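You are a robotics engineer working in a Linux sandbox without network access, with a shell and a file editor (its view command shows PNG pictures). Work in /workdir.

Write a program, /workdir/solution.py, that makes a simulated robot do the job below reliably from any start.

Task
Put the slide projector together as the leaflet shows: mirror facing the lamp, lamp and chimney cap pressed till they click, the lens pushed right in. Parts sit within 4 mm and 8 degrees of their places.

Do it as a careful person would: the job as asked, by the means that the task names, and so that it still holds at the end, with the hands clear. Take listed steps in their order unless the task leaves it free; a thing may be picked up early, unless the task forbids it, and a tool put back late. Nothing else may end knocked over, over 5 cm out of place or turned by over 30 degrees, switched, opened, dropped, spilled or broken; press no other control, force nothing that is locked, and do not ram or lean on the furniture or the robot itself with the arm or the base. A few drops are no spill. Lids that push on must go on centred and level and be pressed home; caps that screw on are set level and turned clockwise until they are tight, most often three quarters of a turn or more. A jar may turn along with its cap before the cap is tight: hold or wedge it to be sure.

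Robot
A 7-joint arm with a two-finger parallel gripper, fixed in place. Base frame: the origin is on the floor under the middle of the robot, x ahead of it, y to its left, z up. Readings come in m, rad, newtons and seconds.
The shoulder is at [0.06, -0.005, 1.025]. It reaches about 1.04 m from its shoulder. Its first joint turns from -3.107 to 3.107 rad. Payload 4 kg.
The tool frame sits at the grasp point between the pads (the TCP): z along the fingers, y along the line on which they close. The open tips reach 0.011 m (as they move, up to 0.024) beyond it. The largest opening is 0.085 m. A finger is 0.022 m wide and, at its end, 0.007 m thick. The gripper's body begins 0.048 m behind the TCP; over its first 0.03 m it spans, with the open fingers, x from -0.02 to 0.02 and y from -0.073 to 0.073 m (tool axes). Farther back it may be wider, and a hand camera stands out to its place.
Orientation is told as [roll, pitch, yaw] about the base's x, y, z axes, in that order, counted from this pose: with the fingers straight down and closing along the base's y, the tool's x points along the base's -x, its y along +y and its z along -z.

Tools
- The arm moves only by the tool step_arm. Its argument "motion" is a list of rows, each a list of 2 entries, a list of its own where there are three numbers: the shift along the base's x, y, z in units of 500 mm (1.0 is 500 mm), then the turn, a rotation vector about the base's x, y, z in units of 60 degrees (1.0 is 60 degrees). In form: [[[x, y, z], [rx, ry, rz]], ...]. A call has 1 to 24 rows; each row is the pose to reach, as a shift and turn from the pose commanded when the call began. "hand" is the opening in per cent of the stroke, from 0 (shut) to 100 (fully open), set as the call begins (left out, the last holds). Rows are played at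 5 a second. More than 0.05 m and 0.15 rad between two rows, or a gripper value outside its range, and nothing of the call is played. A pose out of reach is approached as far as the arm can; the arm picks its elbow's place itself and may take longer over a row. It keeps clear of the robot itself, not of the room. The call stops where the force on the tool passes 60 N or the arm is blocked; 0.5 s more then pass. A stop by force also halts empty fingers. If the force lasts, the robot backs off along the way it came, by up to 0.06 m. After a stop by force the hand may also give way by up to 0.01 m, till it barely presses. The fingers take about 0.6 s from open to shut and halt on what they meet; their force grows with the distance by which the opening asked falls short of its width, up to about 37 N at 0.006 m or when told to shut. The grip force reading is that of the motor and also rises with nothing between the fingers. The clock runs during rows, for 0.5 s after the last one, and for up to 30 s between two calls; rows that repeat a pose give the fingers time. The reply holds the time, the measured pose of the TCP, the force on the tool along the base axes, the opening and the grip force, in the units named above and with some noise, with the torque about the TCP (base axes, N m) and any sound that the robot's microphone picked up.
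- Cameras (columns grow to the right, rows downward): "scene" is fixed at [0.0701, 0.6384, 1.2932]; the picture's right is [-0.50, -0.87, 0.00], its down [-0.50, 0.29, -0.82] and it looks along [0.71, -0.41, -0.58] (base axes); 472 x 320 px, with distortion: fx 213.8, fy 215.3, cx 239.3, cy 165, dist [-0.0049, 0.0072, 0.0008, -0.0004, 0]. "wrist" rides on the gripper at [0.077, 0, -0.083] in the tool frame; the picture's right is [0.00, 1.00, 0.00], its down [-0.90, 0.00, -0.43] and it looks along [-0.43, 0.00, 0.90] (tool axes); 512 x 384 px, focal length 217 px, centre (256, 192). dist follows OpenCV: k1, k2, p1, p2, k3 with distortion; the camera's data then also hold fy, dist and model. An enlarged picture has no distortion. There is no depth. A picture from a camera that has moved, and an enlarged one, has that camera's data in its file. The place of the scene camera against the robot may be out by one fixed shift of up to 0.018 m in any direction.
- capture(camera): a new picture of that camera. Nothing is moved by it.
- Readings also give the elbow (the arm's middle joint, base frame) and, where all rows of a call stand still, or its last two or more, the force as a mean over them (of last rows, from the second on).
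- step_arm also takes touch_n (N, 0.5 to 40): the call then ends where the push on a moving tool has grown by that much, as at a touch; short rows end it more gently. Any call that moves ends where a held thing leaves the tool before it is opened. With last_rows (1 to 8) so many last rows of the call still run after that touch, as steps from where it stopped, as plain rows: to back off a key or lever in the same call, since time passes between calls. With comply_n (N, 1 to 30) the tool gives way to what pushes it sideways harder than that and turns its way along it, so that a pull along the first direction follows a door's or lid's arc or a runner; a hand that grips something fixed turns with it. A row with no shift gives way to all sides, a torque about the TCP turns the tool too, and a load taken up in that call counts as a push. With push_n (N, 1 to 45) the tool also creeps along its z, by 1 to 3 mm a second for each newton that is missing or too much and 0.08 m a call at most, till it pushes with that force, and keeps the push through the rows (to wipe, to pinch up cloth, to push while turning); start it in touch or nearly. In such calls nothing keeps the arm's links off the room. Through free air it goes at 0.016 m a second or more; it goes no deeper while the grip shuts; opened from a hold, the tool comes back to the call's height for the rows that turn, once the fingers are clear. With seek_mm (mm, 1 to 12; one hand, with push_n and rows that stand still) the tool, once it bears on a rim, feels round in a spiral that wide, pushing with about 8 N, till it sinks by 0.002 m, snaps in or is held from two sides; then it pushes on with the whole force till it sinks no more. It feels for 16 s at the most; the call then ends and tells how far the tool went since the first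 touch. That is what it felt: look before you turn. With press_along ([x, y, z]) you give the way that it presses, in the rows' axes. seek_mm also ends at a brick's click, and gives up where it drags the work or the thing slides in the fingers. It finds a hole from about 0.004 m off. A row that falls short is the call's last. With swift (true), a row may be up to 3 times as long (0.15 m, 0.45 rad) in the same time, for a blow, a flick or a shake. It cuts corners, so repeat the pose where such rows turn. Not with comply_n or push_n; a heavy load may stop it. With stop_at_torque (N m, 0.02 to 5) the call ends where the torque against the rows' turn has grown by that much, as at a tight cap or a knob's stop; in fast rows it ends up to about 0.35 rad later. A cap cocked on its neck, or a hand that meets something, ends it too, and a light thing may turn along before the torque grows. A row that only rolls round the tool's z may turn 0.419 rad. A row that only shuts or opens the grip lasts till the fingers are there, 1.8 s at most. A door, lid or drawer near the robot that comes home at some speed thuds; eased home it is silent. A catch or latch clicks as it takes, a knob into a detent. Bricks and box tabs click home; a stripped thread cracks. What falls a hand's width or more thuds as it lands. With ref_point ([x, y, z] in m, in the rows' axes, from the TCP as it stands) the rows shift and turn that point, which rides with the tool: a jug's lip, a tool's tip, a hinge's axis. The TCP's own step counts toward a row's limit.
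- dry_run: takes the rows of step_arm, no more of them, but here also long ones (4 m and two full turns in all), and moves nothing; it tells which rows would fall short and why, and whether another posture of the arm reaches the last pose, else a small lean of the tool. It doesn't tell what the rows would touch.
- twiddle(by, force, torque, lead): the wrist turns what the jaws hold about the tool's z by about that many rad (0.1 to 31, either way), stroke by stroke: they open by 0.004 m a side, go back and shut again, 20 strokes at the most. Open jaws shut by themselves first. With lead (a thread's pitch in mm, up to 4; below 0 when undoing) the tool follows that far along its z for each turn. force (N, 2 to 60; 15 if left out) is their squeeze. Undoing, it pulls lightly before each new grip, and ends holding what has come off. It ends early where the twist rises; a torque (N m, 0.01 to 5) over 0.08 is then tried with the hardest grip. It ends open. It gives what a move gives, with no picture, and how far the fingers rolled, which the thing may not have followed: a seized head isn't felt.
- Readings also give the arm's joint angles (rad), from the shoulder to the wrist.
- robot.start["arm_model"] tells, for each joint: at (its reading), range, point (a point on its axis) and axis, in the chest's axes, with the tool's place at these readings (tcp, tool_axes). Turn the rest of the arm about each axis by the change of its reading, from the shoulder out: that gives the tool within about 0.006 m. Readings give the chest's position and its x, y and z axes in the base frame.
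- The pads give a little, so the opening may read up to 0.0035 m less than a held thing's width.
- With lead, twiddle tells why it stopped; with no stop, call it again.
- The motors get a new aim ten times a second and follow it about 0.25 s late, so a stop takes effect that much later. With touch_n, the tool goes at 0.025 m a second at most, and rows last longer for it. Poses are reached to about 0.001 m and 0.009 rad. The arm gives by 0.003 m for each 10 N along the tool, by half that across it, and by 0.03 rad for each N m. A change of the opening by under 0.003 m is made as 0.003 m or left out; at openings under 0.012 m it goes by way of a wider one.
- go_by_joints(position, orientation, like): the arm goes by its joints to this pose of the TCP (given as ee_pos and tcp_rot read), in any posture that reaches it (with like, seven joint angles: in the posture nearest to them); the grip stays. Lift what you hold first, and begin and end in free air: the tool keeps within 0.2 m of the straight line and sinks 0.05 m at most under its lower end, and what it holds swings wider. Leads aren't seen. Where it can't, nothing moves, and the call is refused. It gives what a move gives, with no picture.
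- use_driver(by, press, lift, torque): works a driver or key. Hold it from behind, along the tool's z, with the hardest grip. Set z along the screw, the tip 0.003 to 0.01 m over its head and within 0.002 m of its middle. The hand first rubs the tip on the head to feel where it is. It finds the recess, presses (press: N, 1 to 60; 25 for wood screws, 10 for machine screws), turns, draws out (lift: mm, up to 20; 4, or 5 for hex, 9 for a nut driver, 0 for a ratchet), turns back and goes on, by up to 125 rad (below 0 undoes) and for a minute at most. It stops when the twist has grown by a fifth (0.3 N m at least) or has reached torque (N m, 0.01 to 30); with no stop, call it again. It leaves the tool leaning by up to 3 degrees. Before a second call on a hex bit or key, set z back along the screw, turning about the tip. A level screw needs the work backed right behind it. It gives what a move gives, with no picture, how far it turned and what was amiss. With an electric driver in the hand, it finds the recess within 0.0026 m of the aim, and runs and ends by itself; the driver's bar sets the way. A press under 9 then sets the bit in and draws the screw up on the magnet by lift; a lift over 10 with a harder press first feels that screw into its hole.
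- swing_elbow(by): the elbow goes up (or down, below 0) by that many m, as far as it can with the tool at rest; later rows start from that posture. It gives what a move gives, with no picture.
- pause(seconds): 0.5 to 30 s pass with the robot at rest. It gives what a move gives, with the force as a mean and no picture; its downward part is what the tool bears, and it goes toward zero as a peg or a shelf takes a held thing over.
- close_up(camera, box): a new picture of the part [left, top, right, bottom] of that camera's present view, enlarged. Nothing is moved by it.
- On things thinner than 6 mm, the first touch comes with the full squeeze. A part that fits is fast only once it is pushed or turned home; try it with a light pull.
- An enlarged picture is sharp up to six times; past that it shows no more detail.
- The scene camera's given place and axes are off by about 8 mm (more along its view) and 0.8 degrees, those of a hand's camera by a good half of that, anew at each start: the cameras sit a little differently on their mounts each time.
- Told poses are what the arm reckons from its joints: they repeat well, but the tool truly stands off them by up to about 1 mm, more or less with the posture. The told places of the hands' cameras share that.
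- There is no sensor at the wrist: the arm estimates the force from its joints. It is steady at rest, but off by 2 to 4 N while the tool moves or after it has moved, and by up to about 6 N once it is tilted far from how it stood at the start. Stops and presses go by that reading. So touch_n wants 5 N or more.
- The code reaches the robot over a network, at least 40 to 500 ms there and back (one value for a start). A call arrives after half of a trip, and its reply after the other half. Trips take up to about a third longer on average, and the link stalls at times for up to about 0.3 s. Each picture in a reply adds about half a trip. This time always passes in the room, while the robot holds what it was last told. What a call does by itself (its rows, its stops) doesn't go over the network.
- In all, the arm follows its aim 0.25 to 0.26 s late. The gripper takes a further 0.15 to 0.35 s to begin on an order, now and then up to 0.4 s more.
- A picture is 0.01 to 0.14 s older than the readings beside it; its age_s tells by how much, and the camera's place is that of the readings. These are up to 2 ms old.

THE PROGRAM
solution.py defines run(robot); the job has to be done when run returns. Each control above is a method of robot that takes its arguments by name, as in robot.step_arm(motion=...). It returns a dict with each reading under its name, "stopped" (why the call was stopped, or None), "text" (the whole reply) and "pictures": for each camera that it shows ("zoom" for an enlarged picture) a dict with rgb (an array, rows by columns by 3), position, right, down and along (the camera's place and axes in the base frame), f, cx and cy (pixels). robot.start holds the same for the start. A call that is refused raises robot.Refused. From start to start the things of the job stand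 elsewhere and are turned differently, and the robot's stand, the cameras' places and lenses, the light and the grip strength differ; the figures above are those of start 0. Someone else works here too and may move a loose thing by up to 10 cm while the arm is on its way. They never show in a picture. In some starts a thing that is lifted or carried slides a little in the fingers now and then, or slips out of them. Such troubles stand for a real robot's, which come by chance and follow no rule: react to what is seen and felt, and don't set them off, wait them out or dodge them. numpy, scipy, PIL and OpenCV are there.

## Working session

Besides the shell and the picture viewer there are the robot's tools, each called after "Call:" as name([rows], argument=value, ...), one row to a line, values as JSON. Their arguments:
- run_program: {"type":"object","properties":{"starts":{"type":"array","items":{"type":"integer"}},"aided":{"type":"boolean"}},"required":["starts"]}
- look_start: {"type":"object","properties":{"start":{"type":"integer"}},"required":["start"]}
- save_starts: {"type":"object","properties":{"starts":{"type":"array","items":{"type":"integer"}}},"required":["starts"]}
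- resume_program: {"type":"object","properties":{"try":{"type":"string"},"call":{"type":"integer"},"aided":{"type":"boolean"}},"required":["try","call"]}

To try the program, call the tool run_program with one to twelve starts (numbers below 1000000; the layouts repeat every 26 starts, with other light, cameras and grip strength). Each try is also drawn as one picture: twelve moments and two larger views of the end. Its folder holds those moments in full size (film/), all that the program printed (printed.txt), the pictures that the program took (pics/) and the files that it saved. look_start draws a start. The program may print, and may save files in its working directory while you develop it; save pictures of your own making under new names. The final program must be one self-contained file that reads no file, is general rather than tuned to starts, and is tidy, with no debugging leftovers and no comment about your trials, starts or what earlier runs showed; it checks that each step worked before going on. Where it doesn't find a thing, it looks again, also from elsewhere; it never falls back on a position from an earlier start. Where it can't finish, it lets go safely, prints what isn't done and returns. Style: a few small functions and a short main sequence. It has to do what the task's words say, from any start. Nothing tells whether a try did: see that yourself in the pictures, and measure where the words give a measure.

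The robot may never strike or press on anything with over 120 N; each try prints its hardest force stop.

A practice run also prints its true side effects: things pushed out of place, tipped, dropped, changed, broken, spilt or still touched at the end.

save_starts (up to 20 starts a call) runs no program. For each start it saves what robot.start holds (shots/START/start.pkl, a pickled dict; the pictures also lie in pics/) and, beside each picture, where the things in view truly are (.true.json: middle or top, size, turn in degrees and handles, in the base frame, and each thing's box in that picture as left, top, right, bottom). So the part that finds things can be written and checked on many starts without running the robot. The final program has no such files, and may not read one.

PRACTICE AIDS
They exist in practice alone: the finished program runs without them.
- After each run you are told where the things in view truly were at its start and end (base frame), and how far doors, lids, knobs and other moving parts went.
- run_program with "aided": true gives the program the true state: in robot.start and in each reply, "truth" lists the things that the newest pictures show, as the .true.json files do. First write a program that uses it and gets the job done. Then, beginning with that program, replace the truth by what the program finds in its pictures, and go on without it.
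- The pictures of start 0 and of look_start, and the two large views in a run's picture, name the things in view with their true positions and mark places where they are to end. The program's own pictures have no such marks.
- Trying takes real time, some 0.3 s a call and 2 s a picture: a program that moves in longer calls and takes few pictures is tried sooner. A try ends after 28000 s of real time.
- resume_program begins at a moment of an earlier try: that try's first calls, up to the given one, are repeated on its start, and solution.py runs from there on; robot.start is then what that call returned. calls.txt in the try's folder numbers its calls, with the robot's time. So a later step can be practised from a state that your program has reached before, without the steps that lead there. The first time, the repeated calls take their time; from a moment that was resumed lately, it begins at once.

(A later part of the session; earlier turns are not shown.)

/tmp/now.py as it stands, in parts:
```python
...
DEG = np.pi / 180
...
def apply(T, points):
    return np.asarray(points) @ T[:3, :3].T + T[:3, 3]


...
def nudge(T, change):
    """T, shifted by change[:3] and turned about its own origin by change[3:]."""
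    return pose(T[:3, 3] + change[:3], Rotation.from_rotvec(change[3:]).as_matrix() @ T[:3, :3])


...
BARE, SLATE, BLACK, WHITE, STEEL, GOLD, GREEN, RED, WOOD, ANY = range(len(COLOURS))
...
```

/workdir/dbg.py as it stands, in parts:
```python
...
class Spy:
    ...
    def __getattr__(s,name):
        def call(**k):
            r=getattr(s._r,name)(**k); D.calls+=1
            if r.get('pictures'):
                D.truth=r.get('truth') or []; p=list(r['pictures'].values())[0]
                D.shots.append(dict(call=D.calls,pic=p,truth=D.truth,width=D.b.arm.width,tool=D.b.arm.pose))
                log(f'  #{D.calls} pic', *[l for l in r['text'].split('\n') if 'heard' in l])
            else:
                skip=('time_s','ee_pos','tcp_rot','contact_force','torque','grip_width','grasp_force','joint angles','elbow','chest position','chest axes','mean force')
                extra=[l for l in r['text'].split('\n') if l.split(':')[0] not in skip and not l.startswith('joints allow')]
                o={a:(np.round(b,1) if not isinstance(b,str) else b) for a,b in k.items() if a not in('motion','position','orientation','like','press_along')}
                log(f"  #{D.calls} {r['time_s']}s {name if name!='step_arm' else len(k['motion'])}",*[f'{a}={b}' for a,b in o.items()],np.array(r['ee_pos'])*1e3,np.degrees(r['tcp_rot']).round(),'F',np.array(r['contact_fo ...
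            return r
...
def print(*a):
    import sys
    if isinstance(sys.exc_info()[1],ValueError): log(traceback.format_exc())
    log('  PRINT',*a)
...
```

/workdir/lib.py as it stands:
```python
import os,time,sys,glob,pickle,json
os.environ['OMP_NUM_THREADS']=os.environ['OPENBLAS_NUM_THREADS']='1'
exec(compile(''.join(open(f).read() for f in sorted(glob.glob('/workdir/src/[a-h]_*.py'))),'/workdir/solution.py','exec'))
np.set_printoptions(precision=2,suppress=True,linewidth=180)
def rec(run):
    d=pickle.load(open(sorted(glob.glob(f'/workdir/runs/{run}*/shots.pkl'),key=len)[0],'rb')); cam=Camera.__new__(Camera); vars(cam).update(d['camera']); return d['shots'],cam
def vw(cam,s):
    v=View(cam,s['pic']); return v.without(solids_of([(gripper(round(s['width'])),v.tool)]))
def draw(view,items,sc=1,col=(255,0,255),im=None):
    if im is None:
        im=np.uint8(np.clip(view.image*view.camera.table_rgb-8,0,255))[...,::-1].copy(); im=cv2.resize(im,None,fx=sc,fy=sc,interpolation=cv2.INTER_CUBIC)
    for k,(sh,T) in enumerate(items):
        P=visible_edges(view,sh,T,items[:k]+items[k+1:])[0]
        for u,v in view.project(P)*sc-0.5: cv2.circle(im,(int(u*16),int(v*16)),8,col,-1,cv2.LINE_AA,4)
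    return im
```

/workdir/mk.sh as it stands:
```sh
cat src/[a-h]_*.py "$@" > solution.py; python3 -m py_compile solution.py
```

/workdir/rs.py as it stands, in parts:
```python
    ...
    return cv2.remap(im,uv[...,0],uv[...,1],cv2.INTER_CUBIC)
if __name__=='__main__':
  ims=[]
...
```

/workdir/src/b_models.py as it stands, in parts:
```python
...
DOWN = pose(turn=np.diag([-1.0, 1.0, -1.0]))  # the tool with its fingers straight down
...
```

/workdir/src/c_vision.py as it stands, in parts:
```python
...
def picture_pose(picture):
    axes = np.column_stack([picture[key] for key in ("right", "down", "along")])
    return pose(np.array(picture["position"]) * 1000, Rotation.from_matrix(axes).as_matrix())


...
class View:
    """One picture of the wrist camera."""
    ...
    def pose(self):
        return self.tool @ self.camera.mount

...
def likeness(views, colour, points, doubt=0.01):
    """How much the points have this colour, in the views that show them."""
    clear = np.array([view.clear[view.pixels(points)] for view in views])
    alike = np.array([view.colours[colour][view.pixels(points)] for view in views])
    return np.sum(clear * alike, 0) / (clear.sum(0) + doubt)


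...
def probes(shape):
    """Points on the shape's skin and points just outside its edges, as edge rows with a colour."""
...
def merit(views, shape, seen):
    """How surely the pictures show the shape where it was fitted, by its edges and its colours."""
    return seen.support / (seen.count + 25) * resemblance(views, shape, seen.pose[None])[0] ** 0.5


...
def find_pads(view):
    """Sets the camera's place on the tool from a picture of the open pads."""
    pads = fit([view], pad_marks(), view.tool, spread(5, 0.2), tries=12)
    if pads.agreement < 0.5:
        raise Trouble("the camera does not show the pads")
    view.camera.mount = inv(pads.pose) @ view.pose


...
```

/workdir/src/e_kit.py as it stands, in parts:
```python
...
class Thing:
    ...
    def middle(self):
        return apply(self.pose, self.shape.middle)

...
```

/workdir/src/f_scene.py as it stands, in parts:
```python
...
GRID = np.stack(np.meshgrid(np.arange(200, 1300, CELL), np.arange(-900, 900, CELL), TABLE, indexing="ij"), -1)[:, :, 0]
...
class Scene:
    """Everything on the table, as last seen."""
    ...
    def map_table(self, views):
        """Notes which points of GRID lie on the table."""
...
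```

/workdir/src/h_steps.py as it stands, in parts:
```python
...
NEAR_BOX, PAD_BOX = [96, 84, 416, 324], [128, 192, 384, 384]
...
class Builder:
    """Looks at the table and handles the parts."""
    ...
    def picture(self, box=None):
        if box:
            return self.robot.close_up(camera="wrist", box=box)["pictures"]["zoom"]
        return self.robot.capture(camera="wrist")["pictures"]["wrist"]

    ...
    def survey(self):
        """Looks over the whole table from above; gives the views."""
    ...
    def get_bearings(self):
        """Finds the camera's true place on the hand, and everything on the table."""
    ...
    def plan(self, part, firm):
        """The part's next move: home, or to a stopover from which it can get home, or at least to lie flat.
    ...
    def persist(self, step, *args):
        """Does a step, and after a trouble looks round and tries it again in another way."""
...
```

Call:
run_program(starts=[210,211,212,213,214,215,216,217,218,219])

```text
start 210: the program ran to its end; ended at 691 s after 290 calls; force stops 0; side effects: none; picture: runs/060_start210/film.png
truly, at the start (base frame, m): projector base middle [0.68, 0.089, 0.782], turned 26.0 degrees; lamp mirror middle [0.54, 0.372, 0.779], turned -90.0 degrees; condenser lens middle [0.54, 0.41, 0.779], turned -90.0 degrees; heat filter middle [0.54, 0.296, 0.779], turned -90.0 degrees; condenser lens middle [0.54, 0.334, 0.779], turned -90.0 degrees; lamp hood middle [0.749, 0.468, 0.785], turned 93.0 degrees; slide carrier middle [0.599, -0.152, 0.773], turned -54.0 degrees; mountain slide middle [0.635, -0.182, 0.769], turned -54.0 degrees; mountain slide middle [0.658, -0.213, 0.769], turned -54.0 degrees; projection lens middle [0.692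, -0.259, 0.781], turned -54.0 degrees; projector lamp middle [0.759, 0.279, 0.753], turned 167.0 degrees; chimney cap middle [0.895, -0.138, 0.751], turned 85.0 degrees; slide block middle [0.653, -0.206, 0.754], turned -54.0 degrees
truly, at the end (base frame, m): projector base middle [0.68, 0.089, 0.782], turned 26.0 degrees; lamp hood middle [0.648, 0.073, 0.809], turned 26.0 degrees; slide carrier middle [0.753, 0.09, 0.777], turned 26.0 degrees; mountain slide middle [0.739, 0.118, 0.794], turned 27.0 degrees; mountain slide middle [0.767, 0.063, 0.794], turned 26.0 degrees; projection lens middle [0.782, 0.139, 0.793], turned 26.0 degrees; chimney cap middle [0.621, 0.06, 0.858], turned 141.0 degrees; optics block middle [0.54, 0.338, 0.75], turned -90.0 degrees; slide block middle [0.653, -0.206, 0.754], turned -54.0 degrees
Trouble: the arm stopped: stopped in row 4: the held thing left the tool; the commanded pose is now the measured one
The projector is put together.

start 211: the program ran to its end; ended at 789 s after 314 calls; force stops 0; side effects: none; picture: runs/060_start211/film.png
truly, at the start (base frame, m): projector base middle [0.623, -0.015, 0.782], turned 171.0 degrees; lamp mirror middle [0.526, 0.35, 0.779], turned -111.0 degrees; condenser lens middle [0.54, 0.386, 0.779], turned -111.0 degrees; heat filter middle [0.498, 0.279, 0.779], turned -111.0 degrees; condenser lens middle [0.512, 0.315, 0.779], turned -111.0 degrees; lamp hood middle [0.764, 0.2, 0.785], turned -97.0 degrees; slide carrier middle [0.576, -0.171, 0.773], turned -105.0 degrees; mountain slide middle [0.575, -0.217, 0.769], turned -105.0 degrees; mountain slide middle [0.565, -0.254, 0.769], turned -105.0 degrees; projection lens middle [0.549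, -0.309, 0.781], turned -105.0 degrees; projector lamp middle [0.584, 0.161, 0.753], turned -46.0 degrees; chimney cap middle [0.702, -0.259, 0.751], turned -30.0 degrees; optics block middle [0.514, 0.319, 0.75], turned -111.0 degrees
truly, at the end (base frame, m): projector base middle [0.623, -0.015, 0.782], turned 171.0 degrees; lamp hood middle [0.66, -0.02, 0.809], turned 171.0 degrees; slide carrier middle [0.563, 0.026, 0.777], turned 171.0 degrees; mountain slide middle [0.558, -0.004, 0.794], turned 171.0 degrees; mountain slide middle [0.567, 0.057, 0.794], turned 171.0 degrees; projection lens middle [0.511, 0.002, 0.793], turned 171.0 degrees; chimney cap middle [0.689, -0.025, 0.858], turned 109.0 degrees; slide block middle [0.567, -0.246, 0.754], turned -105.0 degrees
Trouble: the arm stopped: stopped in row 13: the held thing left the tool; the commanded pose is now the measured one
Trouble: the arm stopped: stopped in row 5: the held thing left the tool; the commanded pose is now the measured one
The projector is put together.

start 212: the program ran to its end; ended at 657 s after 275 calls; force stops 0; side effects: none; picture: runs/060_start212/film.png
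truly, at the start (base frame, m): projector base middle [0.529, 0.025, 0.782], turned 150.0 degrees; lamp mirror middle [0.513, 0.425, 0.779], turned -124.0 degrees; condenser lens middle [0.534, 0.457, 0.779], turned -124.0 degrees; heat filter middle [0.47, 0.362, 0.779], turned -124.0 degrees; condenser lens middle [0.492, 0.394, 0.779], turned -124.0 degrees; lamp hood middle [0.646, 0.315, 0.785], turned 86.0 degrees; slide carrier middle [0.536, -0.204, 0.773], turned -119.0 degrees; mountain slide middle [0.523, -0.25, 0.769], turned -119.0 degrees; mountain slide middle [0.505, -0.283, 0.769], turned -119.0 degrees; projection lens middle [0.477, -0.333, 0.781], turned -119.0 degrees; projector lamp middle [0.488, 0.226, 0.752], turned 112.0 degrees; chimney cap middle [0.726, -0.048, 0.751], turned 163.0 degrees; optics block middle [0.494, 0.397, 0.75], turned -124.0 degrees
truly, at the end (base frame, m): projector base middle [0.541, -0.067, 0.782], turned 152.0 degrees; lamp hood middle [0.573, -0.084, 0.809], turned 152.0 degrees; slide carrier middle [0.497, -0.008, 0.777], turned 152.0 degrees; mountain slide middle [0.483, -0.035, 0.794], turned 152.0 degrees; mountain slide middle [0.511, 0.019, 0.794], turned 152.0 degrees; projection lens middle [0.44, -0.014, 0.793], turned 152.0 degrees; chimney cap middle [0.599, -0.098, 0.858], turned 142.0 degrees; slide block middle [0.509, -0.275, 0.754], turned -119.0 degrees
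Trouble: the base is not where it was
The projector is put together.

start 213: the program ran to its end; ended at 632 s after 288 calls; force stops 0; side effects: none; picture: runs/060_start213/film.png
truly, at the start (base frame, m): projector base middle [0.591, -0.012, 0.782], turned 10.0 degrees; lamp mirror middle [0.431, 0.354, 0.779], turned -87.0 degrees; condenser lens middle [0.429, 0.392, 0.779], turned -87.0 degrees; heat filter middle [0.436, 0.278, 0.779], turned -87.0 degrees; condenser lens middle [0.433, 0.316, 0.779], turned -87.0 degrees; lamp hood middle [0.651, 0.403, 0.785], turned -1.0 degrees; slide carrier middle [0.48, -0.203, 0.773], turned -90.0 degrees; mountain slide middle [0.491, -0.249, 0.769], turned -90.0 degrees; mountain slide middle [0.491, -0.287, 0.769], turned -90.0 degrees; projection lens middle [0.49, -0.344, 0.781], turned -90.0 degrees; projector lamp middle [0.551, 0.27, 0.753], turned 65.0 degrees; chimney cap middle [0.706, -0.163, 0.751], turned -97.0 degrees; optics block middle [0.433, 0.32, 0.75], turned -87.0 degrees
truly, at the end (base frame, m): projector base middle [0.591, -0.012, 0.782], turned 10.0 degrees; heat filter middle [0.591, -0.013, 0.784], turned 10.0 degrees; condenser lens middle [0.616, -0.007, 0.784], turned 10.0 degrees; lamp hood middle [0.555, -0.019, 0.809], turned 11.0 degrees; slide carrier middle [0.661, -0.031, 0.777], turned 10.0 degrees; mountain slide middle [0.656, -0.001, 0.794], turned 10.0 degrees; mountain slide middle [0.667, -0.062, 0.794], turned 10.0 degrees; projection lens middle [0.703, 0.008, 0.793], turned 10.0 degrees; chimney cap middle [0.526, -0.024, 0.858], turned -168.0 degrees; slide block middle [0.491, -0.278, 0.754], turned -90.0 degrees
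Trouble: the arm stopped: stopped in row 4: the held thing left the tool; the commanded pose is now the measured one
The projector is put together.

start 214: the program ran to its end; ended at 694 s after 271 calls; force stops 0; side effects: none; picture: runs/060_start214/film.png
truly, at the start (base frame, m): projector base middle [0.613, 0.039, 0.782], turned 123.0 degrees; lamp mirror middle [0.452, 0.335, 0.779], turned -100.0 degrees; condenser lens middle [0.458, 0.372, 0.779], turned -100.0 degrees; heat filter middle [0.439, 0.26, 0.779], turned -100.0 degrees; condenser lens middle [0.445, 0.297, 0.779], turned -100.0 degrees; lamp hood middle [0.85, 0.333, 0.785], turned -126.0 degrees; slide carrier middle [0.468, -0.208, 0.773], turned -85.0 degrees; mountain slide middle [0.483, -0.252, 0.769], turned -85.0 degrees; mountain slide middle [0.487, -0.29, 0.769], turned -85.0 degrees; projection lens middle [0.492, -0.347, 0.781], turned -85.0 degrees; projector lamp middle [0.617, 0.276, 0.753], turned 153.0 degrees; chimney cap middle [0.619, -0.253, 0.751], turned 138.0 degrees; slide block middle [0.486, -0.282, 0.754], turned -85.0 degrees
truly, at the end (base frame, m): projector base middle [0.613, 0.039, 0.782], turned 123.0 degrees; heat filter middle [0.615, 0.037, 0.784], turned 123.0 degrees; condenser lens middle [0.599, 0.06, 0.784], turned 123.0 degrees; lamp hood middle [0.633, 0.008, 0.809], turned 123.0 degrees; slide carrier middle [0.603, 0.11, 0.777], turned 123.0 degrees; mountain slide middle [0.577, 0.093, 0.794], turned 123.0 degrees; mountain slide middle [0.629, 0.127, 0.794], turned 123.0 degrees; projection lens middle [0.551, 0.134, 0.793], turned 123.0 degrees; chimney cap middle [0.649, -0.016, 0.858], turned -146.0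 degrees; optics block middle [0.446, 0.301, 0.75], turned -100.0 degrees; projector leaflet middle [0.85, -0.069, 0.873], turned -92.0 degrees
The projector is put together.

start 215: the program ran to its end; ended at 785 s after 336 calls; force stops 0; side effects: none; picture: runs/060_start215/film.png
truly, at the start (base frame, m): projector base middle [0.577, 0.026, 0.782], turned -89.0 degrees; lamp mirror middle [0.521, 0.454, 0.779], turned -99.0 degrees; condenser lens middle [0.527, 0.492, 0.779], turned -99.0 degrees; heat filter middle [0.508, 0.38, 0.779], turned -99.0 degrees; condenser lens middle [0.514, 0.417, 0.779], turned -99.0 degrees; lamp hood middle [0.743, 0.182, 0.785], turned -20.0 degrees; slide carrier middle [0.537, -0.18, 0.773], turned -80.0 degrees; mountain slide middle [0.555, -0.223, 0.769], turned -80.0 degrees; mountain slide middle [0.562, -0.261, 0.769], turned -80.0 degrees; projection lens middle [0.572, -0.317, 0.781], turned -80.0 degrees; projector lamp middle [0.715, 0.316, 0.753], turned -155.0 degrees; chimney cap middle [0.716, -0.105, 0.751], turned 88.0 degrees; optics block middle [0.515, 0.421, 0.75], turned -99.0 degrees
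truly, at the end (base frame, m): projector base middle [0.577, 0.026, 0.782], turned -89.0 degrees; heat filter middle [0.577, 0.028, 0.784], turned -89.0 degrees; condenser lens middle [0.577, 0.0, 0.784], turned -89.0 degrees; lamp hood middle [0.577, 0.063, 0.809], turned -89.0 degrees; slide carrier middle [0.547, -0.04, 0.777], turned -90.0 degrees; mountain slide middle [0.578, -0.04, 0.794], turned -90.0 degrees; mountain slide middle [0.516, -0.04, 0.794], turned -90.0 degrees; projection lens middle [0.577, -0.088, 0.793], turned -89.0 degrees; chimney cap middle [0.576, 0.093, 0.858], turned -80.0 degrees; slide block middle [0.56, -0.252, 0.754], turned -80.0 degrees
Trouble: the hood lies the other way round
Trouble: the hood lies the other way round
Trouble: the arm stopped: stopped in row 5: the held thing left the tool; the commanded pose is now the measured one
The projector is put together.

start 216: the program ran to its end; ended at 758 s after 304 calls; force stops 0; side effects: none; picture: runs/060_start216/film.png
truly, at the start (base frame, m): projector base middle [0.713, 0.076, 0.782], turned -98.0 degrees; lamp mirror middle [0.571, 0.328, 0.779], turned -91.0 degrees; condenser lens middle [0.571, 0.366, 0.779], turned -91.0 degrees; heat filter middle [0.57, 0.252, 0.779], turned -91.0 degrees; condenser lens middle [0.57, 0.29, 0.779], turned -91.0 degrees; lamp hood middle [0.803, 0.343, 0.785], turned 52.0 degrees; slide carrier middle [0.579, -0.311, 0.773], turned -74.0 degrees; mountain slide middle [0.602, -0.352, 0.769], turned -74.0 degrees; mountain slide middle [0.613, -0.388, 0.769], turned -74.0 degrees; projection lens middle [0.629, -0.443, 0.781], turned -74.0 degrees; projector lamp middle [0.578, -0.017, 0.753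], turned 134.0 degrees; chimney cap middle [0.741, -0.147, 0.751], turned -141.0 degrees; optics block middle [0.57, 0.294, 0.75], turned -91.0 degrees
truly, at the end (base frame, m): projector base middle [0.713, 0.076, 0.782], turned -98.0 degrees; lamp hood middle [0.719, 0.113, 0.809], turned -98.0 degrees; slide carrier middle [0.673, 0.015, 0.777], turned -98.0 degrees; mountain slide middle [0.703, 0.011, 0.794], turned -98.0 degrees; mountain slide middle [0.643, 0.02, 0.794], turned 82.0 degrees; projection lens middle [0.697, -0.037, 0.793], turned -98.0 degrees; chimney cap middle [0.723, 0.142, 0.858], turned 36.0 degrees; optics block middle [0.569, 0.294, 0.75], turned -91.0 degrees
Trouble: the arm stopped: stopped in row 5: the held thing left the tool; the commanded pose is now the measured one
The projector is put together.

start 217: the program ran to its end; ended at 396 s after 115 calls; force stops 0; side effects: none; picture: runs/060_start217/film.png
truly, at the start (base frame, m): projector base middle [0.685, 0.089, 0.782], turned -166.0 degrees; lamp mirror middle [0.639, 0.383, 0.779], turned -113.0 degrees; condenser lens middle [0.654, 0.418, 0.779], turned -113.0 degrees; heat filter middle [0.609, 0.313, 0.779], turned -113.0 degrees; condenser lens middle [0.624, 0.348, 0.779], turned -113.0 degrees; lamp hood middle [0.828, 0.483, 0.785], turned -149.0 degrees; slide carrier middle [0.593, -0.118, 0.773], turned -78.0 degrees; mountain slide middle [0.613, -0.16, 0.769], turned -78.0 degrees; mountain slide middle [0.621, -0.197, 0.769], turned -78.0 degrees; projection lens middle [0.633, -0.254, 0.781], turned -78.0 degrees; projector lamp middle [0.51, 0.41, 0.752], turned 175.0 degrees; chimney cap middle [0.793, -0.038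, 0.751], turned 103.0 degrees; optics block middle [0.626, 0.352, 0.75], turned -113.0 degrees
truly, at the end (base frame, m): projector base middle [0.665, 0.085, 0.782], turned -167.0 degrees; lamp mirror middle [0.639, 0.383, 0.779], turned -113.0 degrees; condenser lens middle [0.654, 0.418, 0.779], turned -113.0 degrees; heat filter middle [0.609, 0.313, 0.779], turned -113.0 degrees; condenser lens middle [0.624, 0.348, 0.779], turned -113.0 degrees; lamp hood middle [0.828, 0.483, 0.785], turned -149.0 degrees; slide carrier middle [0.593, -0.118, 0.773], turned -78.0 degrees; mountain slide middle [0.613, -0.16, 0.769], turned -78.0 degrees; mountain slide middle [0.621, -0.197, 0.769], turned -78.0 degrees; projection lens middle [0.633, -0.254, 0.781], turned -78.0 degrees; projector lamp middle [0.51, 0.41, 0.752], turned 175.0 degrees; chimney cap middle [0.793, -0.038, 0.751], turned 103.0 degrees; optics block middle [0.626, 0.352, 0.75], turned -113.0 degrees
Trouble: the lamp cannot be brought home from where it is
Trouble: the lamp cannot be brought home from where it is
Trouble: the lamp cannot be brought home from where it is
Trouble: the lamp cannot be brought home from where it is
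Trouble: the lamp cannot be brought home from where it is
Trouble: the lamp cannot be brought home from where it is
Trouble: the lamp cannot be brought home from where it is
Trouble: the lamp cannot be brought home from where it is
Not in place: lamp, mirror, rear condenser, front condenser, heat filter, hood, chimney cap, slide carrier, first slide, second slide, lens.

start 218: the program ran to its end; ended at 737 s after 308 calls; force stops 0; side effects: none; picture: runs/060_start218/film.png
truly, at the start (base frame, m): projector base middle [0.529, 0.168, 0.782], turned -107.0 degrees; lamp mirror middle [0.564, 0.51, 0.779], turned -89.0 degrees; condenser lens middle [0.563, 0.548, 0.779], turned -89.0 degrees; heat filter middle [0.565, 0.434, 0.779], turned -89.0 degrees; condenser lens middle [0.565, 0.472, 0.779], turned -89.0 degrees; lamp hood middle [0.804, 0.48, 0.785], turned -4.0 degrees; slide carrier middle [0.619, -0.066, 0.773], turned -54.0 degrees; mountain slide middle [0.655, -0.096, 0.769], turned -54.0 degrees; mountain slide middle [0.677, -0.126, 0.769], turned -54.0 degrees; projection lens middle [0.711, -0.173, 0.781], turned -54.0 degrees; projector lamp middle [0.497, 0.372, 0.753], turned -14.0 degrees; chimney cap middle [0.687, 0.132, 0.751], turned 100.0 degrees; slide block middle [0.672, -0.119, 0.754], turned -54.0 degrees
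truly, at the end (base frame, m): projector base middle [0.529, 0.168, 0.782], turned -107.0 degrees; heat filter middle [0.531, 0.17, 0.784], turned -107.0 degrees; condenser lens middle [0.522, 0.143, 0.784], turned -107.0 degrees; lamp hood middle [0.541, 0.203, 0.809], turned -107.0 degrees; slide carrier middle [0.48, 0.114, 0.777], turned -107.0 degrees; mountain slide middle [0.509, 0.105, 0.794], turned -107.0 degrees; mountain slide middle [0.45, 0.123, 0.794], turned -107.0 degrees; projection lens middle [0.495, 0.059, 0.793], turned -107.0 degrees; chimney cap middle [0.55, 0.231, 0.858], turned 153.0 degrees
Trouble: the hood lies the other way round
Trouble: the hood lies the other way round
The projector is put together.

start 219: the program ran to its end; ended at 964 s after 354 calls; force stops 0; side effects: none; picture: runs/060_start219/film.png
truly, at the start (base frame, m): projector base middle [0.674, -0.033, 0.782], turned 152.0 degrees; lamp mirror middle [0.625, 0.255, 0.779], turned -93.0 degrees; condenser lens middle [0.627, 0.293, 0.779], turned -93.0 degrees; heat filter middle [0.622, 0.179, 0.779], turned -93.0 degrees; condenser lens middle [0.624, 0.217, 0.779], turned -93.0 degrees; lamp hood middle [0.837, 0.358, 0.785], turned 69.0 degrees; slide carrier middle [0.573, -0.208, 0.773], turned -71.0 degrees; mountain slide middle [0.598, -0.247, 0.769], turned -71.0 degrees; mountain slide middle [0.611, -0.283, 0.769], turned -71.0 degrees; projection lens middle [0.63, -0.337, 0.781], turned -71.0 degrees; projector lamp middle [0.744, 0.169, 0.753], turned 76.0 degrees; chimney cap middle [0.795, -0.232, 0.751], turned -75.0 degrees; slide block middle [0.608, -0.275, 0.754], turned -71.0 degrees
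truly, at the end (base frame, m): projector base middle [0.674, -0.033, 0.782], turned 152.0 degrees; heat filter middle [0.677, -0.034, 0.784], turned 152.0 degrees; condenser lens middle [0.651, -0.02, 0.783], turned 152.0 degrees; lamp hood middle [0.705, -0.051, 0.809], turned 152.0 degrees; slide carrier middle [0.631, 0.026, 0.777], turned 152.0 degrees; mountain slide middle [0.616, -0.001, 0.794], turned 152.0 degrees; mountain slide middle [0.645, 0.053, 0.794], turned 152.0 degrees; projection lens middle [0.573, 0.021, 0.793], turned 152.0 degrees; chimney cap middle [0.731, -0.065, 0.858], turned -9.0 degrees; optics block middle [0.624, 0.221, 0.75], turned -93.0 degrees; slide block middle [0.608, -0.275, 0.754], turned -71.0 degrees
Trouble: the hood does not go in
Trouble: the part has turned in the fingers
The projector is put together.
```

```bash
cd /workdir && cmp solution.py final_v2.py && head -30 runs/060_start217/calls.txt | cut -c1-160; ls runs/060_start217/pics | grep png | head -30 | tr '\n' ' '; for d in runs/0[345]*; do k=${d#*start}; [ $((k%26)) = 9 ] && [ -f $d/log.txt ] && { echo $d; grep -E 'find (lamp|leaflet|optics block) 1|plan lamp' $d/log.txt | head -5 | cut -c1-130; }; done 2>/dev/null | tail -24
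```

```text
1 1.1 s step_arm
2 8.6 s go_by_joints
3 9.8 s step_arm
4 10.1 s capture
5 12.1 s step_arm
6 12.4 s capture
7 15.3 s step_arm
8 15.6 s capture
9 17.5 s step_arm
10 17.8 s capture
11 18.9 s close_up
12 33.3 s step_arm
13 33.6 s close_up
14 36.8 s step_arm
15 37.1 s close_up
16 40.3 s step_arm
17 40.5 s close_up
18 73.8 s step_arm
19 74.1 s capture
20 76.9 s step_arm
21 78.1 s step_arm
22 78.4 s close_up
23 81.1 s step_arm
24 82.7 s step_arm
25 85.1 s step_arm
26 87.2 s step_arm
27 89.0 s step_arm
28 90.2 s step_arm
29 90.6 s capture
30 98.7 s step_arm
000_scene.png 000_wrist.png 005_wrist.png 007_wrist.png 010_wrist.png 012_wrist.png 013_zoom.png 016_zoom.png 018_zoom.png 021_zoom.png 024_wrist.png 027_zoom.png 036_wrist.png 044_wrist.png 046_wrist.png 049_wrist.png 051_wrist.png 058_wrist.png 061_wrist.png 063_wrist.png 065_wrist.png 072_wrist.png 074_wrist.png 077_wrist.png 079_wrist.png 086_wrist.png 088_wrist.png 091_wrist.png 093_wrist.png 100_wrist.png     find leaflet 1 True 0.39 level  2.4s
    find optics block 1 True 0.40 level err [ 0.3 -0.3 -0.4] yaw 0.1 tilt 0.1/0 2.7s
    find lamp 1 True 0.39 level err [-0.1 -0.9  0.6] yaw 157.3 tilt 90.0/90 2.9s
   plan lamp True (25, 0.25, array([ 0.7,  0. , -0.7]), 'base', np.float64(3.02)) 0.2s
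runs/040_start87
    find leaflet 1 True 0.28 level  2.3s
    find optics block 1 True 0.32 level err [-0.5  0.7 -0.5] yaw 0.1 tilt 0.2/0 2.9s
    find lamp 1 True 0.28 level err [-0.5  0.1  0.6] yaw -95.4 tilt 90.1/90 3.0s
   plan lamp True (25, 0.25, array([ 0.7,  0. , -0.7]), 'base', np.float64(3.02)) 0.2s
runs/041_start139
    find leaflet 1 True 0.58 level  2.3s
    find optics block 1 True 0.31 level err [ 0.8 -2.2 -0.1] yaw 0.1 tilt 0.1/0 2.7s
    find lamp 1 True 0.35 level err [ 0.5 -2.4  0.5] yaw 175.2 tilt 90.0/90 3.0s
   plan lamp True (25, 0.25, array([ 0.7,  0. , -0.7]), 'base', np.float64(3.02)) 0.2s
runs/045_start9
    find leaflet 1 True 0.37 level  2.3s
    find optics block 1 True 0.31 level err [-0.5 -0.7 -0.2] yaw 0.1 tilt 0.1/0 2.9s
    find lamp 1 True 0.27 level err [ 0.1 -1.2  0.7] yaw -164.4 tilt 90.0/90 3.4s
runs/049_start191
runs/050_start191
    find leaflet 1 True 0.59 level  3.2s
    find optics block 1 True 0.42 level err [-1.1 -0.1 -0.6] yaw 0.1 tilt 0.2/0 4.3s
    find lamp 1 True 0.34 level err [-0.9 -0.8  0.6] yaw -116.1 tilt 90.0/90 4.1s
   plan lamp True (25, 0.25, array([ 0.7,  0. , -0.7]), 'base', np.float64(3.0)) 0.2s
```

View /workdir/runs/060_start217/film.png

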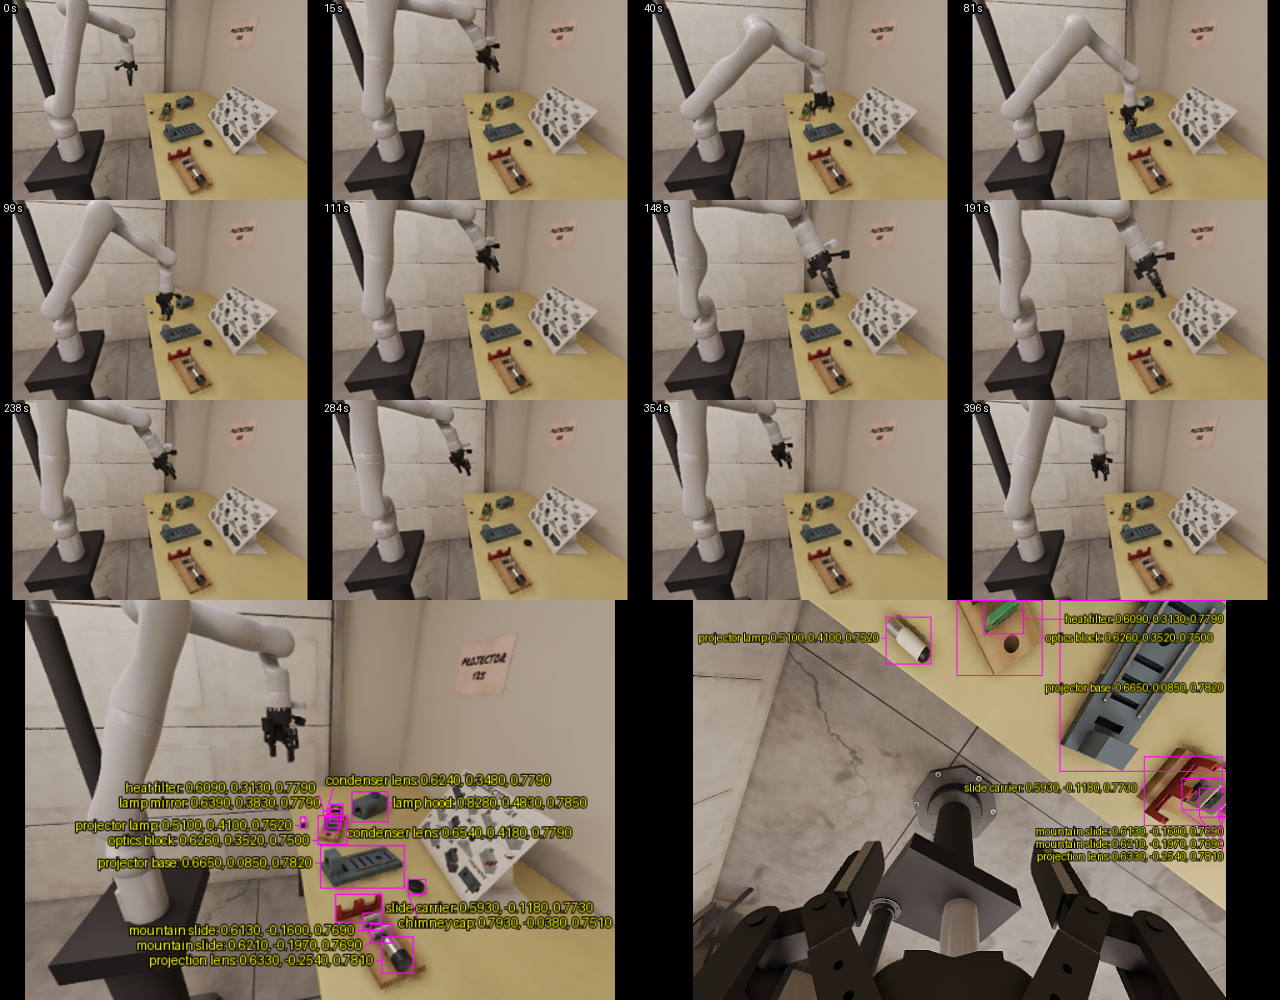

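```bash
cd /workdir && cat > short.py <<'EOF'

def _run(robot):
    b=Builder(robot)
    with suppress(Trouble):
        b.persist(b.get_bearings)
        b.persist(b.install,b.scene.parts[0])
ATTEMPTS=2
EOF
sh mk.sh dbg.py short.py
```

```text
(no output)
```

Call:
run_program(starts=[217], aided=true)

```text
start 217: the program ran to its end; ended at 113 s after 39 calls; force stops 0; side effects: none; picture: runs/061_start217/film.png
truly, at the start (base frame, m): projector base middle [0.685, 0.089, 0.782], turned -166.0 degrees; lamp mirror middle [0.639, 0.383, 0.779], turned -113.0 degrees; condenser lens middle [0.654, 0.418, 0.779], turned -113.0 degrees; heat filter middle [0.609, 0.313, 0.779], turned -113.0 degrees; condenser lens middle [0.624, 0.348, 0.779], turned -113.0 degrees; lamp hood middle [0.828, 0.483, 0.785], turned -149.0 degrees; slide carrier middle [0.593, -0.118, 0.773], turned -78.0 degrees; mountain slide middle [0.613, -0.16, 0.769], turned -78.0 degrees; mountain slide middle [0.621, -0.197, 0.769], turned -78.0 degrees; projection lens middle [0.633, -0.254, 0.781], turned -78.0 degrees; projector lamp middle [0.51, 0.41, 0.752], turned 175.0 degrees; chimney cap middle [0.793, -0.038, 0.751], turned 103.0 degrees; optics block middle [0.626, 0.352, 0.75], turned -113.0 degrees
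truly, at the end (base frame, m): projector base middle [0.685, 0.089, 0.782], turned -166.0 degrees; lamp mirror middle [0.639, 0.383, 0.779], turned -113.0 degrees; condenser lens middle [0.654, 0.418, 0.779], turned -113.0 degrees; heat filter middle [0.609, 0.313, 0.779], turned -113.0 degrees; condenser lens middle [0.624, 0.348, 0.779], turned -113.0 degrees; lamp hood middle [0.828, 0.483, 0.785], turned -149.0 degrees; slide carrier middle [0.593, -0.118, 0.773], turned -78.0 degrees; mountain slide middle [0.613, -0.16, 0.769], turned -78.0 degrees; mountain slide middle [0.621, -0.197, 0.769], turned -78.0 degrees; projection lens middle [0.633, -0.254, 0.781], turned -78.0 degrees; projector lamp middle [0.749, 0.105, 0.784], turned -95.0 degrees; chimney cap middle [0.793, -0.038, 0.751], turned 103.0 degrees; projector leaflet middle [1.02, 0.06, 0.873], turned -98.0 degrees; optics block middle [0.626, 0.352, 0.75], turned -113.0 degrees; slide block middle [0.619, -0.189, 0.754], turned -78.0 degrees
```

```bash
cd /workdir && grep -E 'find|plan|mount' runs/061_start217/log.txt | cut -c1-120 | head -14; cat > rp.py <<'EOF'
# replays the saved pictures of an unaided try through get_bearings
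from lib import *
import lib
def load(f):
    d=json.load(open(f[:-4]+'.json')); d['rgb']=cv2.imread(f)[...,::-1].copy(); return d
class Fake:
    Refused=KeyError
    def __init__(s,run):
        fs=sorted(glob.glob(f'runs/{run}/pics/*.png')); s.fs=[f for f in fs if '/000_' not in f]
        p=load(f'runs/{run}/pics/000_wrist.png')
        told=pose((77,0,-83),np.column_stack([(0,1,0),(-0.902,0,-0.432),(-0.432,0,0.902)])); told[:3,:3]=Rotation.from_matrix(told[:3,:3]).as_matrix()
        s.T=picture_pose(p)@inv(told); s.T[:3,:3]=DOWN[:3,:3]; s.T[:3,3]=picture_pose(p)[:3,3]-s.T[:3,:3]@(77,0,-83)
        s.w=0.0853; s.start=dict(s.reply(),pictures={'wrist':p})
    def reply(s): return {'ee_pos':s.T[:3,3]/1000,'tcp_rot':Rotation.from_matrix((s.T@DOWN)[:3,:3]).as_euler('xyz'),'grip_width':s.w,'text':'','stopped':None,'joint angles':[1]*7,'elbow':[0.06,0,1.4],'contact_force':[0,0,0]}
    def step_arm(s,motion,**k):
        a,b=motion[-1]; s.T=nudge(s.T,np.r_[np.array(a)*500,np.array(b)*60*DEG]); return s.reply()
    def go_by_joints(s,position,orientation,like):
        s.T=pose(np.array(position)*1000,Rotation.from_euler('xyz',orientation).as_matrix())@DOWN; return s.reply()
    def capture(s,**k): f=s.fs.pop(0); assert 'wrist' in f,f; return {'pictures':{'wrist':load(f)}}
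    def close_up(s,**k): f=s.fs.pop(0); assert 'zoom' in f,f; return {'pictures':{'zoom':load(f)}}
def report(b):
    for t in b.scene.things:
        if t.holder is b.scene.table: print(f'{t.name:14s}',t.middle.round(),'yaw',round(np.degrees(np.arctan2(t.pose[1,0],t.pose[0,0]))),'z',t.pose[:3,2].round(2),t.level)
if __name__=='__main__':
    r=Fake(sys.argv[1]); b=Builder(r); b.get_bearings(); report(b)
    m=b.plan(b.scene.parts[0],True); print(m and (m.cost,m.hold.cost))
    b.robot=b.arm.robot=None; pickle.dump((b.scene.top,{t.name:t.pose for t in b.scene.things if t.holder is b.scene.table}),open('rp.pkl','wb'))
EOF
cat runs/060_start217/pics/000_wrist.json; echo; timeout 500 python3 rp.py 060_start217
```

```text
    find leaflet 1 True 0.37 level  2.8s
    find base 1 True 0.37 level err [ 2.4 -5.4  0.5] yaw -0.9 tilt 0.1/0 4.6s
    find base 0 True 0.48 level err [ 0.3 -0.5  0.6] yaw -0.2 tilt 0.1/0 0.4s
    find leaflet 0 True 0.59 level  0.2s
    find slide block 1 True 0.35 level err [ 0.9 -0.8 -4.6] yaw -0.1 tilt 0.2/0 4.4s
    find optics block 1 True 0.40 level err [-0.6 -0.8 -0.9] yaw 0.1 tilt 0.1/0 3.6s
    find hood 1 True 0.44 level err [-0.  -0.5 -0.8] yaw 0.1 tilt 0.2/0 2.4s
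    find lamp 1 True 0.30 level err [ 0.3 -1.7  1.2] yaw 123.4 tilt 89.7/90 3.7s
    find chimney cap 1 True 0.50 level err [-0.4 -0.8  0.7] yaw -23.8 tilt 0.3/0 2.8s
   mount [  7.7   2.5 -10.1   7.9  -1.7  -1.1] [685.3  88.4 740.1]
   plan lamp True (25, 0.25, array([ 0.7, -0. , -0.7]), 'base', np.float64(2.98)) 0.2s
{"position": [0.2844, 0.3425, 1.1046], "right": [0.0001, 1.0, -0.0007], "down": [0.902, 0.0002, 0.4317], "along": [0.4317, -0.0006, -0.902], "f": 216.7, "cx": 256.0, "cy": 192.0, "age_s": 0.025}
base           [685.  88. 782.] yaw -166 z [0. 0. 1.] True
leaflet        [993.  62. 874.] yaw -8 z [-0. -0.  1.] True
slide block    [ 620. -190.  749.] yaw -78 z [0. 0. 1.] True
optics block   [626. 351. 749.] yaw -113 z [-0.  0.  1.] True
lamp           [510. 409. 752.] yaw -85 z [-0.07 -1.   -0.  ] True
hood           [827. 482. 785.] yaw -149 z [-0.  0.  1.] True
chimney cap    [793. -39. 751.] yaw 163 z [-0.  0.  1.] True
(np.float64(2.990501004295131), 0.25)
```

```bash
cd /workdir && cat > rp2.py <<'EOF'
from rp import *
import lib
run=sys.argv[1]
for seed in map(int,sys.argv[2:]):
    lib.RANDOM=np.random.default_rng(seed); probes.cache_clear()
    b=Builder(Fake(run)); log=[]; _s=Scene.sightings
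    def sg(self,views,th):
        for s in _s(self,views,th):
            if th.name=='lamp': log.append((round(merit(views,th.shape,s[0]),2),apply(s[0].pose,th.shape.middle)[:2].round().astype(int).tolist()))
            yield s
    Scene.sightings=sg
    try: b.get_bearings()
    except Trouble as e: print(e)
    Scene.sightings=_s; sc=b.scene; log.sort(reverse=True); l=[]
    for m,p in log:
        if all(norm(np.subtract(p,q))>30 for _,q in l): l.append((float(m),p))
    m=b.plan(sc.parts[0],True) if sc.parts[0].holder else None
    print(seed,'leaf',sc.leaflet.middle[:2].round(),'lamp',l[:3],'plan',bool(m),flush=True)
EOF
(timeout 560 python3 rp2.py 060_start217 1 2 3 4 5 6 7 > o1.txt 2>&1 & timeout 560 python3 rp2.py 060_start217 8 9 10 11 12 13 14 > o2.txt 2>&1; wait); cat o1.txt o2.txt; python3 - <<'EOF'
import cv2,numpy as np
ims=[cv2.imread(f'/workdir/runs/060_start217/pics/{n}_wrist.png') for n in ('005','007','010','012')]
cv2.imwrite('/workdir/m1.png',np.vstack([np.hstack(ims[:2]),np.hstack(ims[2:])]))
EOF
```

```text
1 leaf [994.  62.] lamp [(0.35, [510, 409]), (0.11, [721, -597])] plan True
2 leaf [993.  62.] lamp [(0.34, [510, 409]), (0.17, [724, -596]), (0.15, [1040, -597])] plan True
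3 leaf [994.  62.] lamp [(0.37, [510, 409]), (0.16, [1042, -598]), (0.04, [814, -613])] plan True
4 leaf [994.  62.] lamp [(0.31, [510, 409]), (0.22, [1013, -618]), (0.16, [499, 437])] plan True
5 leaf [993.  62.] lamp [(0.38, [510, 409]), (0.21, [1018, -619]), (0.16, [495, 436])] plan True
6 leaf [994.  62.] lamp [(0.31, [510, 409]), (0.21, [1015, -619]), (0.14, [1042, -598])] plan True
7 leaf [994.  62.] lamp [(0.35, [510, 409]), (0.17, [1055, -600]), (0.12, [724, -597])] plan True
8 leaf [994.  62.] lamp [(0.36, [510, 408]), (0.18, [1013, -620]), (0.17, [658, -595])] plan True
9 leaf [994.  62.] lamp [(0.34, [510, 409]), (0.12, [1040, -598]), (0.11, [514, 440])] plan True
10 leaf [994.  62.] lamp [(0.29, [510, 409]), (0.15, [495, 435]), (0.14, [1043, -613])] plan True
11 leaf [993.  62.] lamp [(0.32, [510, 409]), (0.2, [1006, -618]), (0.12, [1040, -598])] plan True
12 leaf [994.  62.] lamp [(0.35, [510, 409]), (0.09, [745, -597])] plan True
13 leaf [993.  62.] lamp [(0.32, [510, 409]), (0.09, [837, -39])] plan True
14 leaf [994.  62.] lamp [(0.33, [510, 409]), (0.11, [1038, -602]), (0.07, [832, -61])] plan True
```

View /workdir/m1.png

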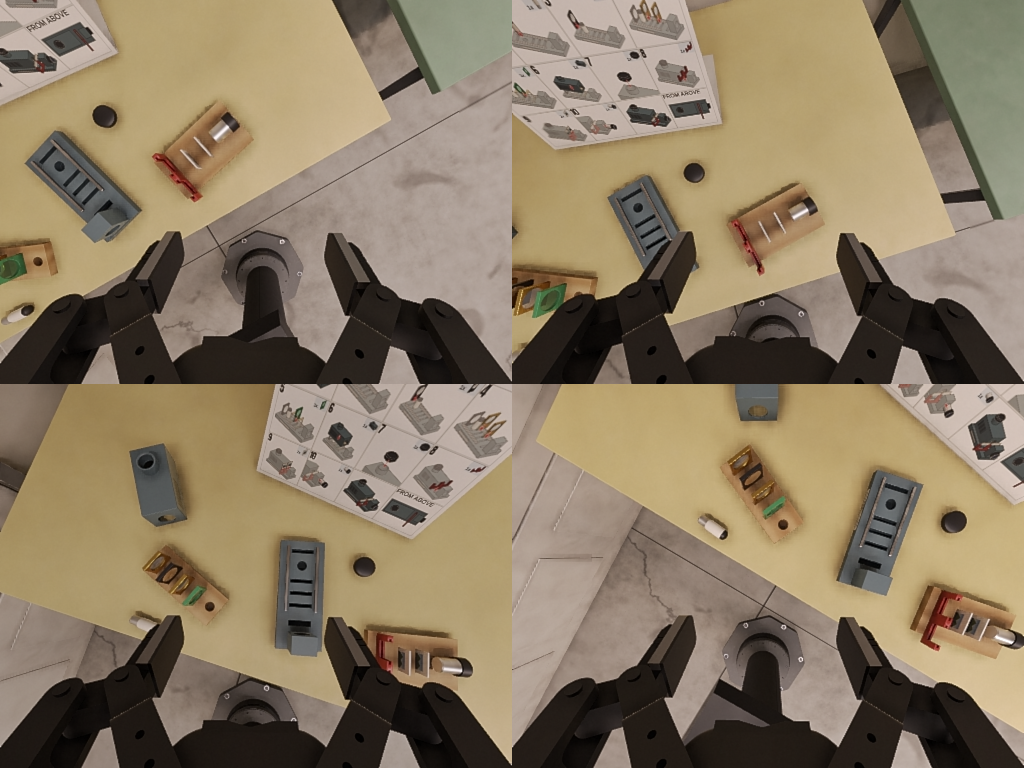

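```bash
cd /workdir && cat > tm.py <<'EOF'
from rp import *
ims=[]
for run in sys.argv[1:]:
    b=Builder(Fake(run)); views=b.survey(); find_pads(View(b.camera,b.picture(PAD_BOX))); b.scene.map_table(views)
    L=likeness(views,BARE,GRID); im=np.uint8(np.dstack([L*160]*3)); im[...,2]=np.where(b.scene.top>0,255,im[...,2])
    im=im[::-1,::-1].copy(); cv2.putText(im,run[-3:],(2,12),0,0.45,(0,255,255),1); ims.append(im)
while len(ims)%5: ims.append(0*ims[0])
cv2.imwrite('m1.png',np.vstack([np.hstack(ims[i:i+5]) for i in range(0,len(ims),5)]))
EOF
timeout 550 python3 tm.py $(cd runs; ls -d 058_* 060_*)
```

```text
(no output)
```

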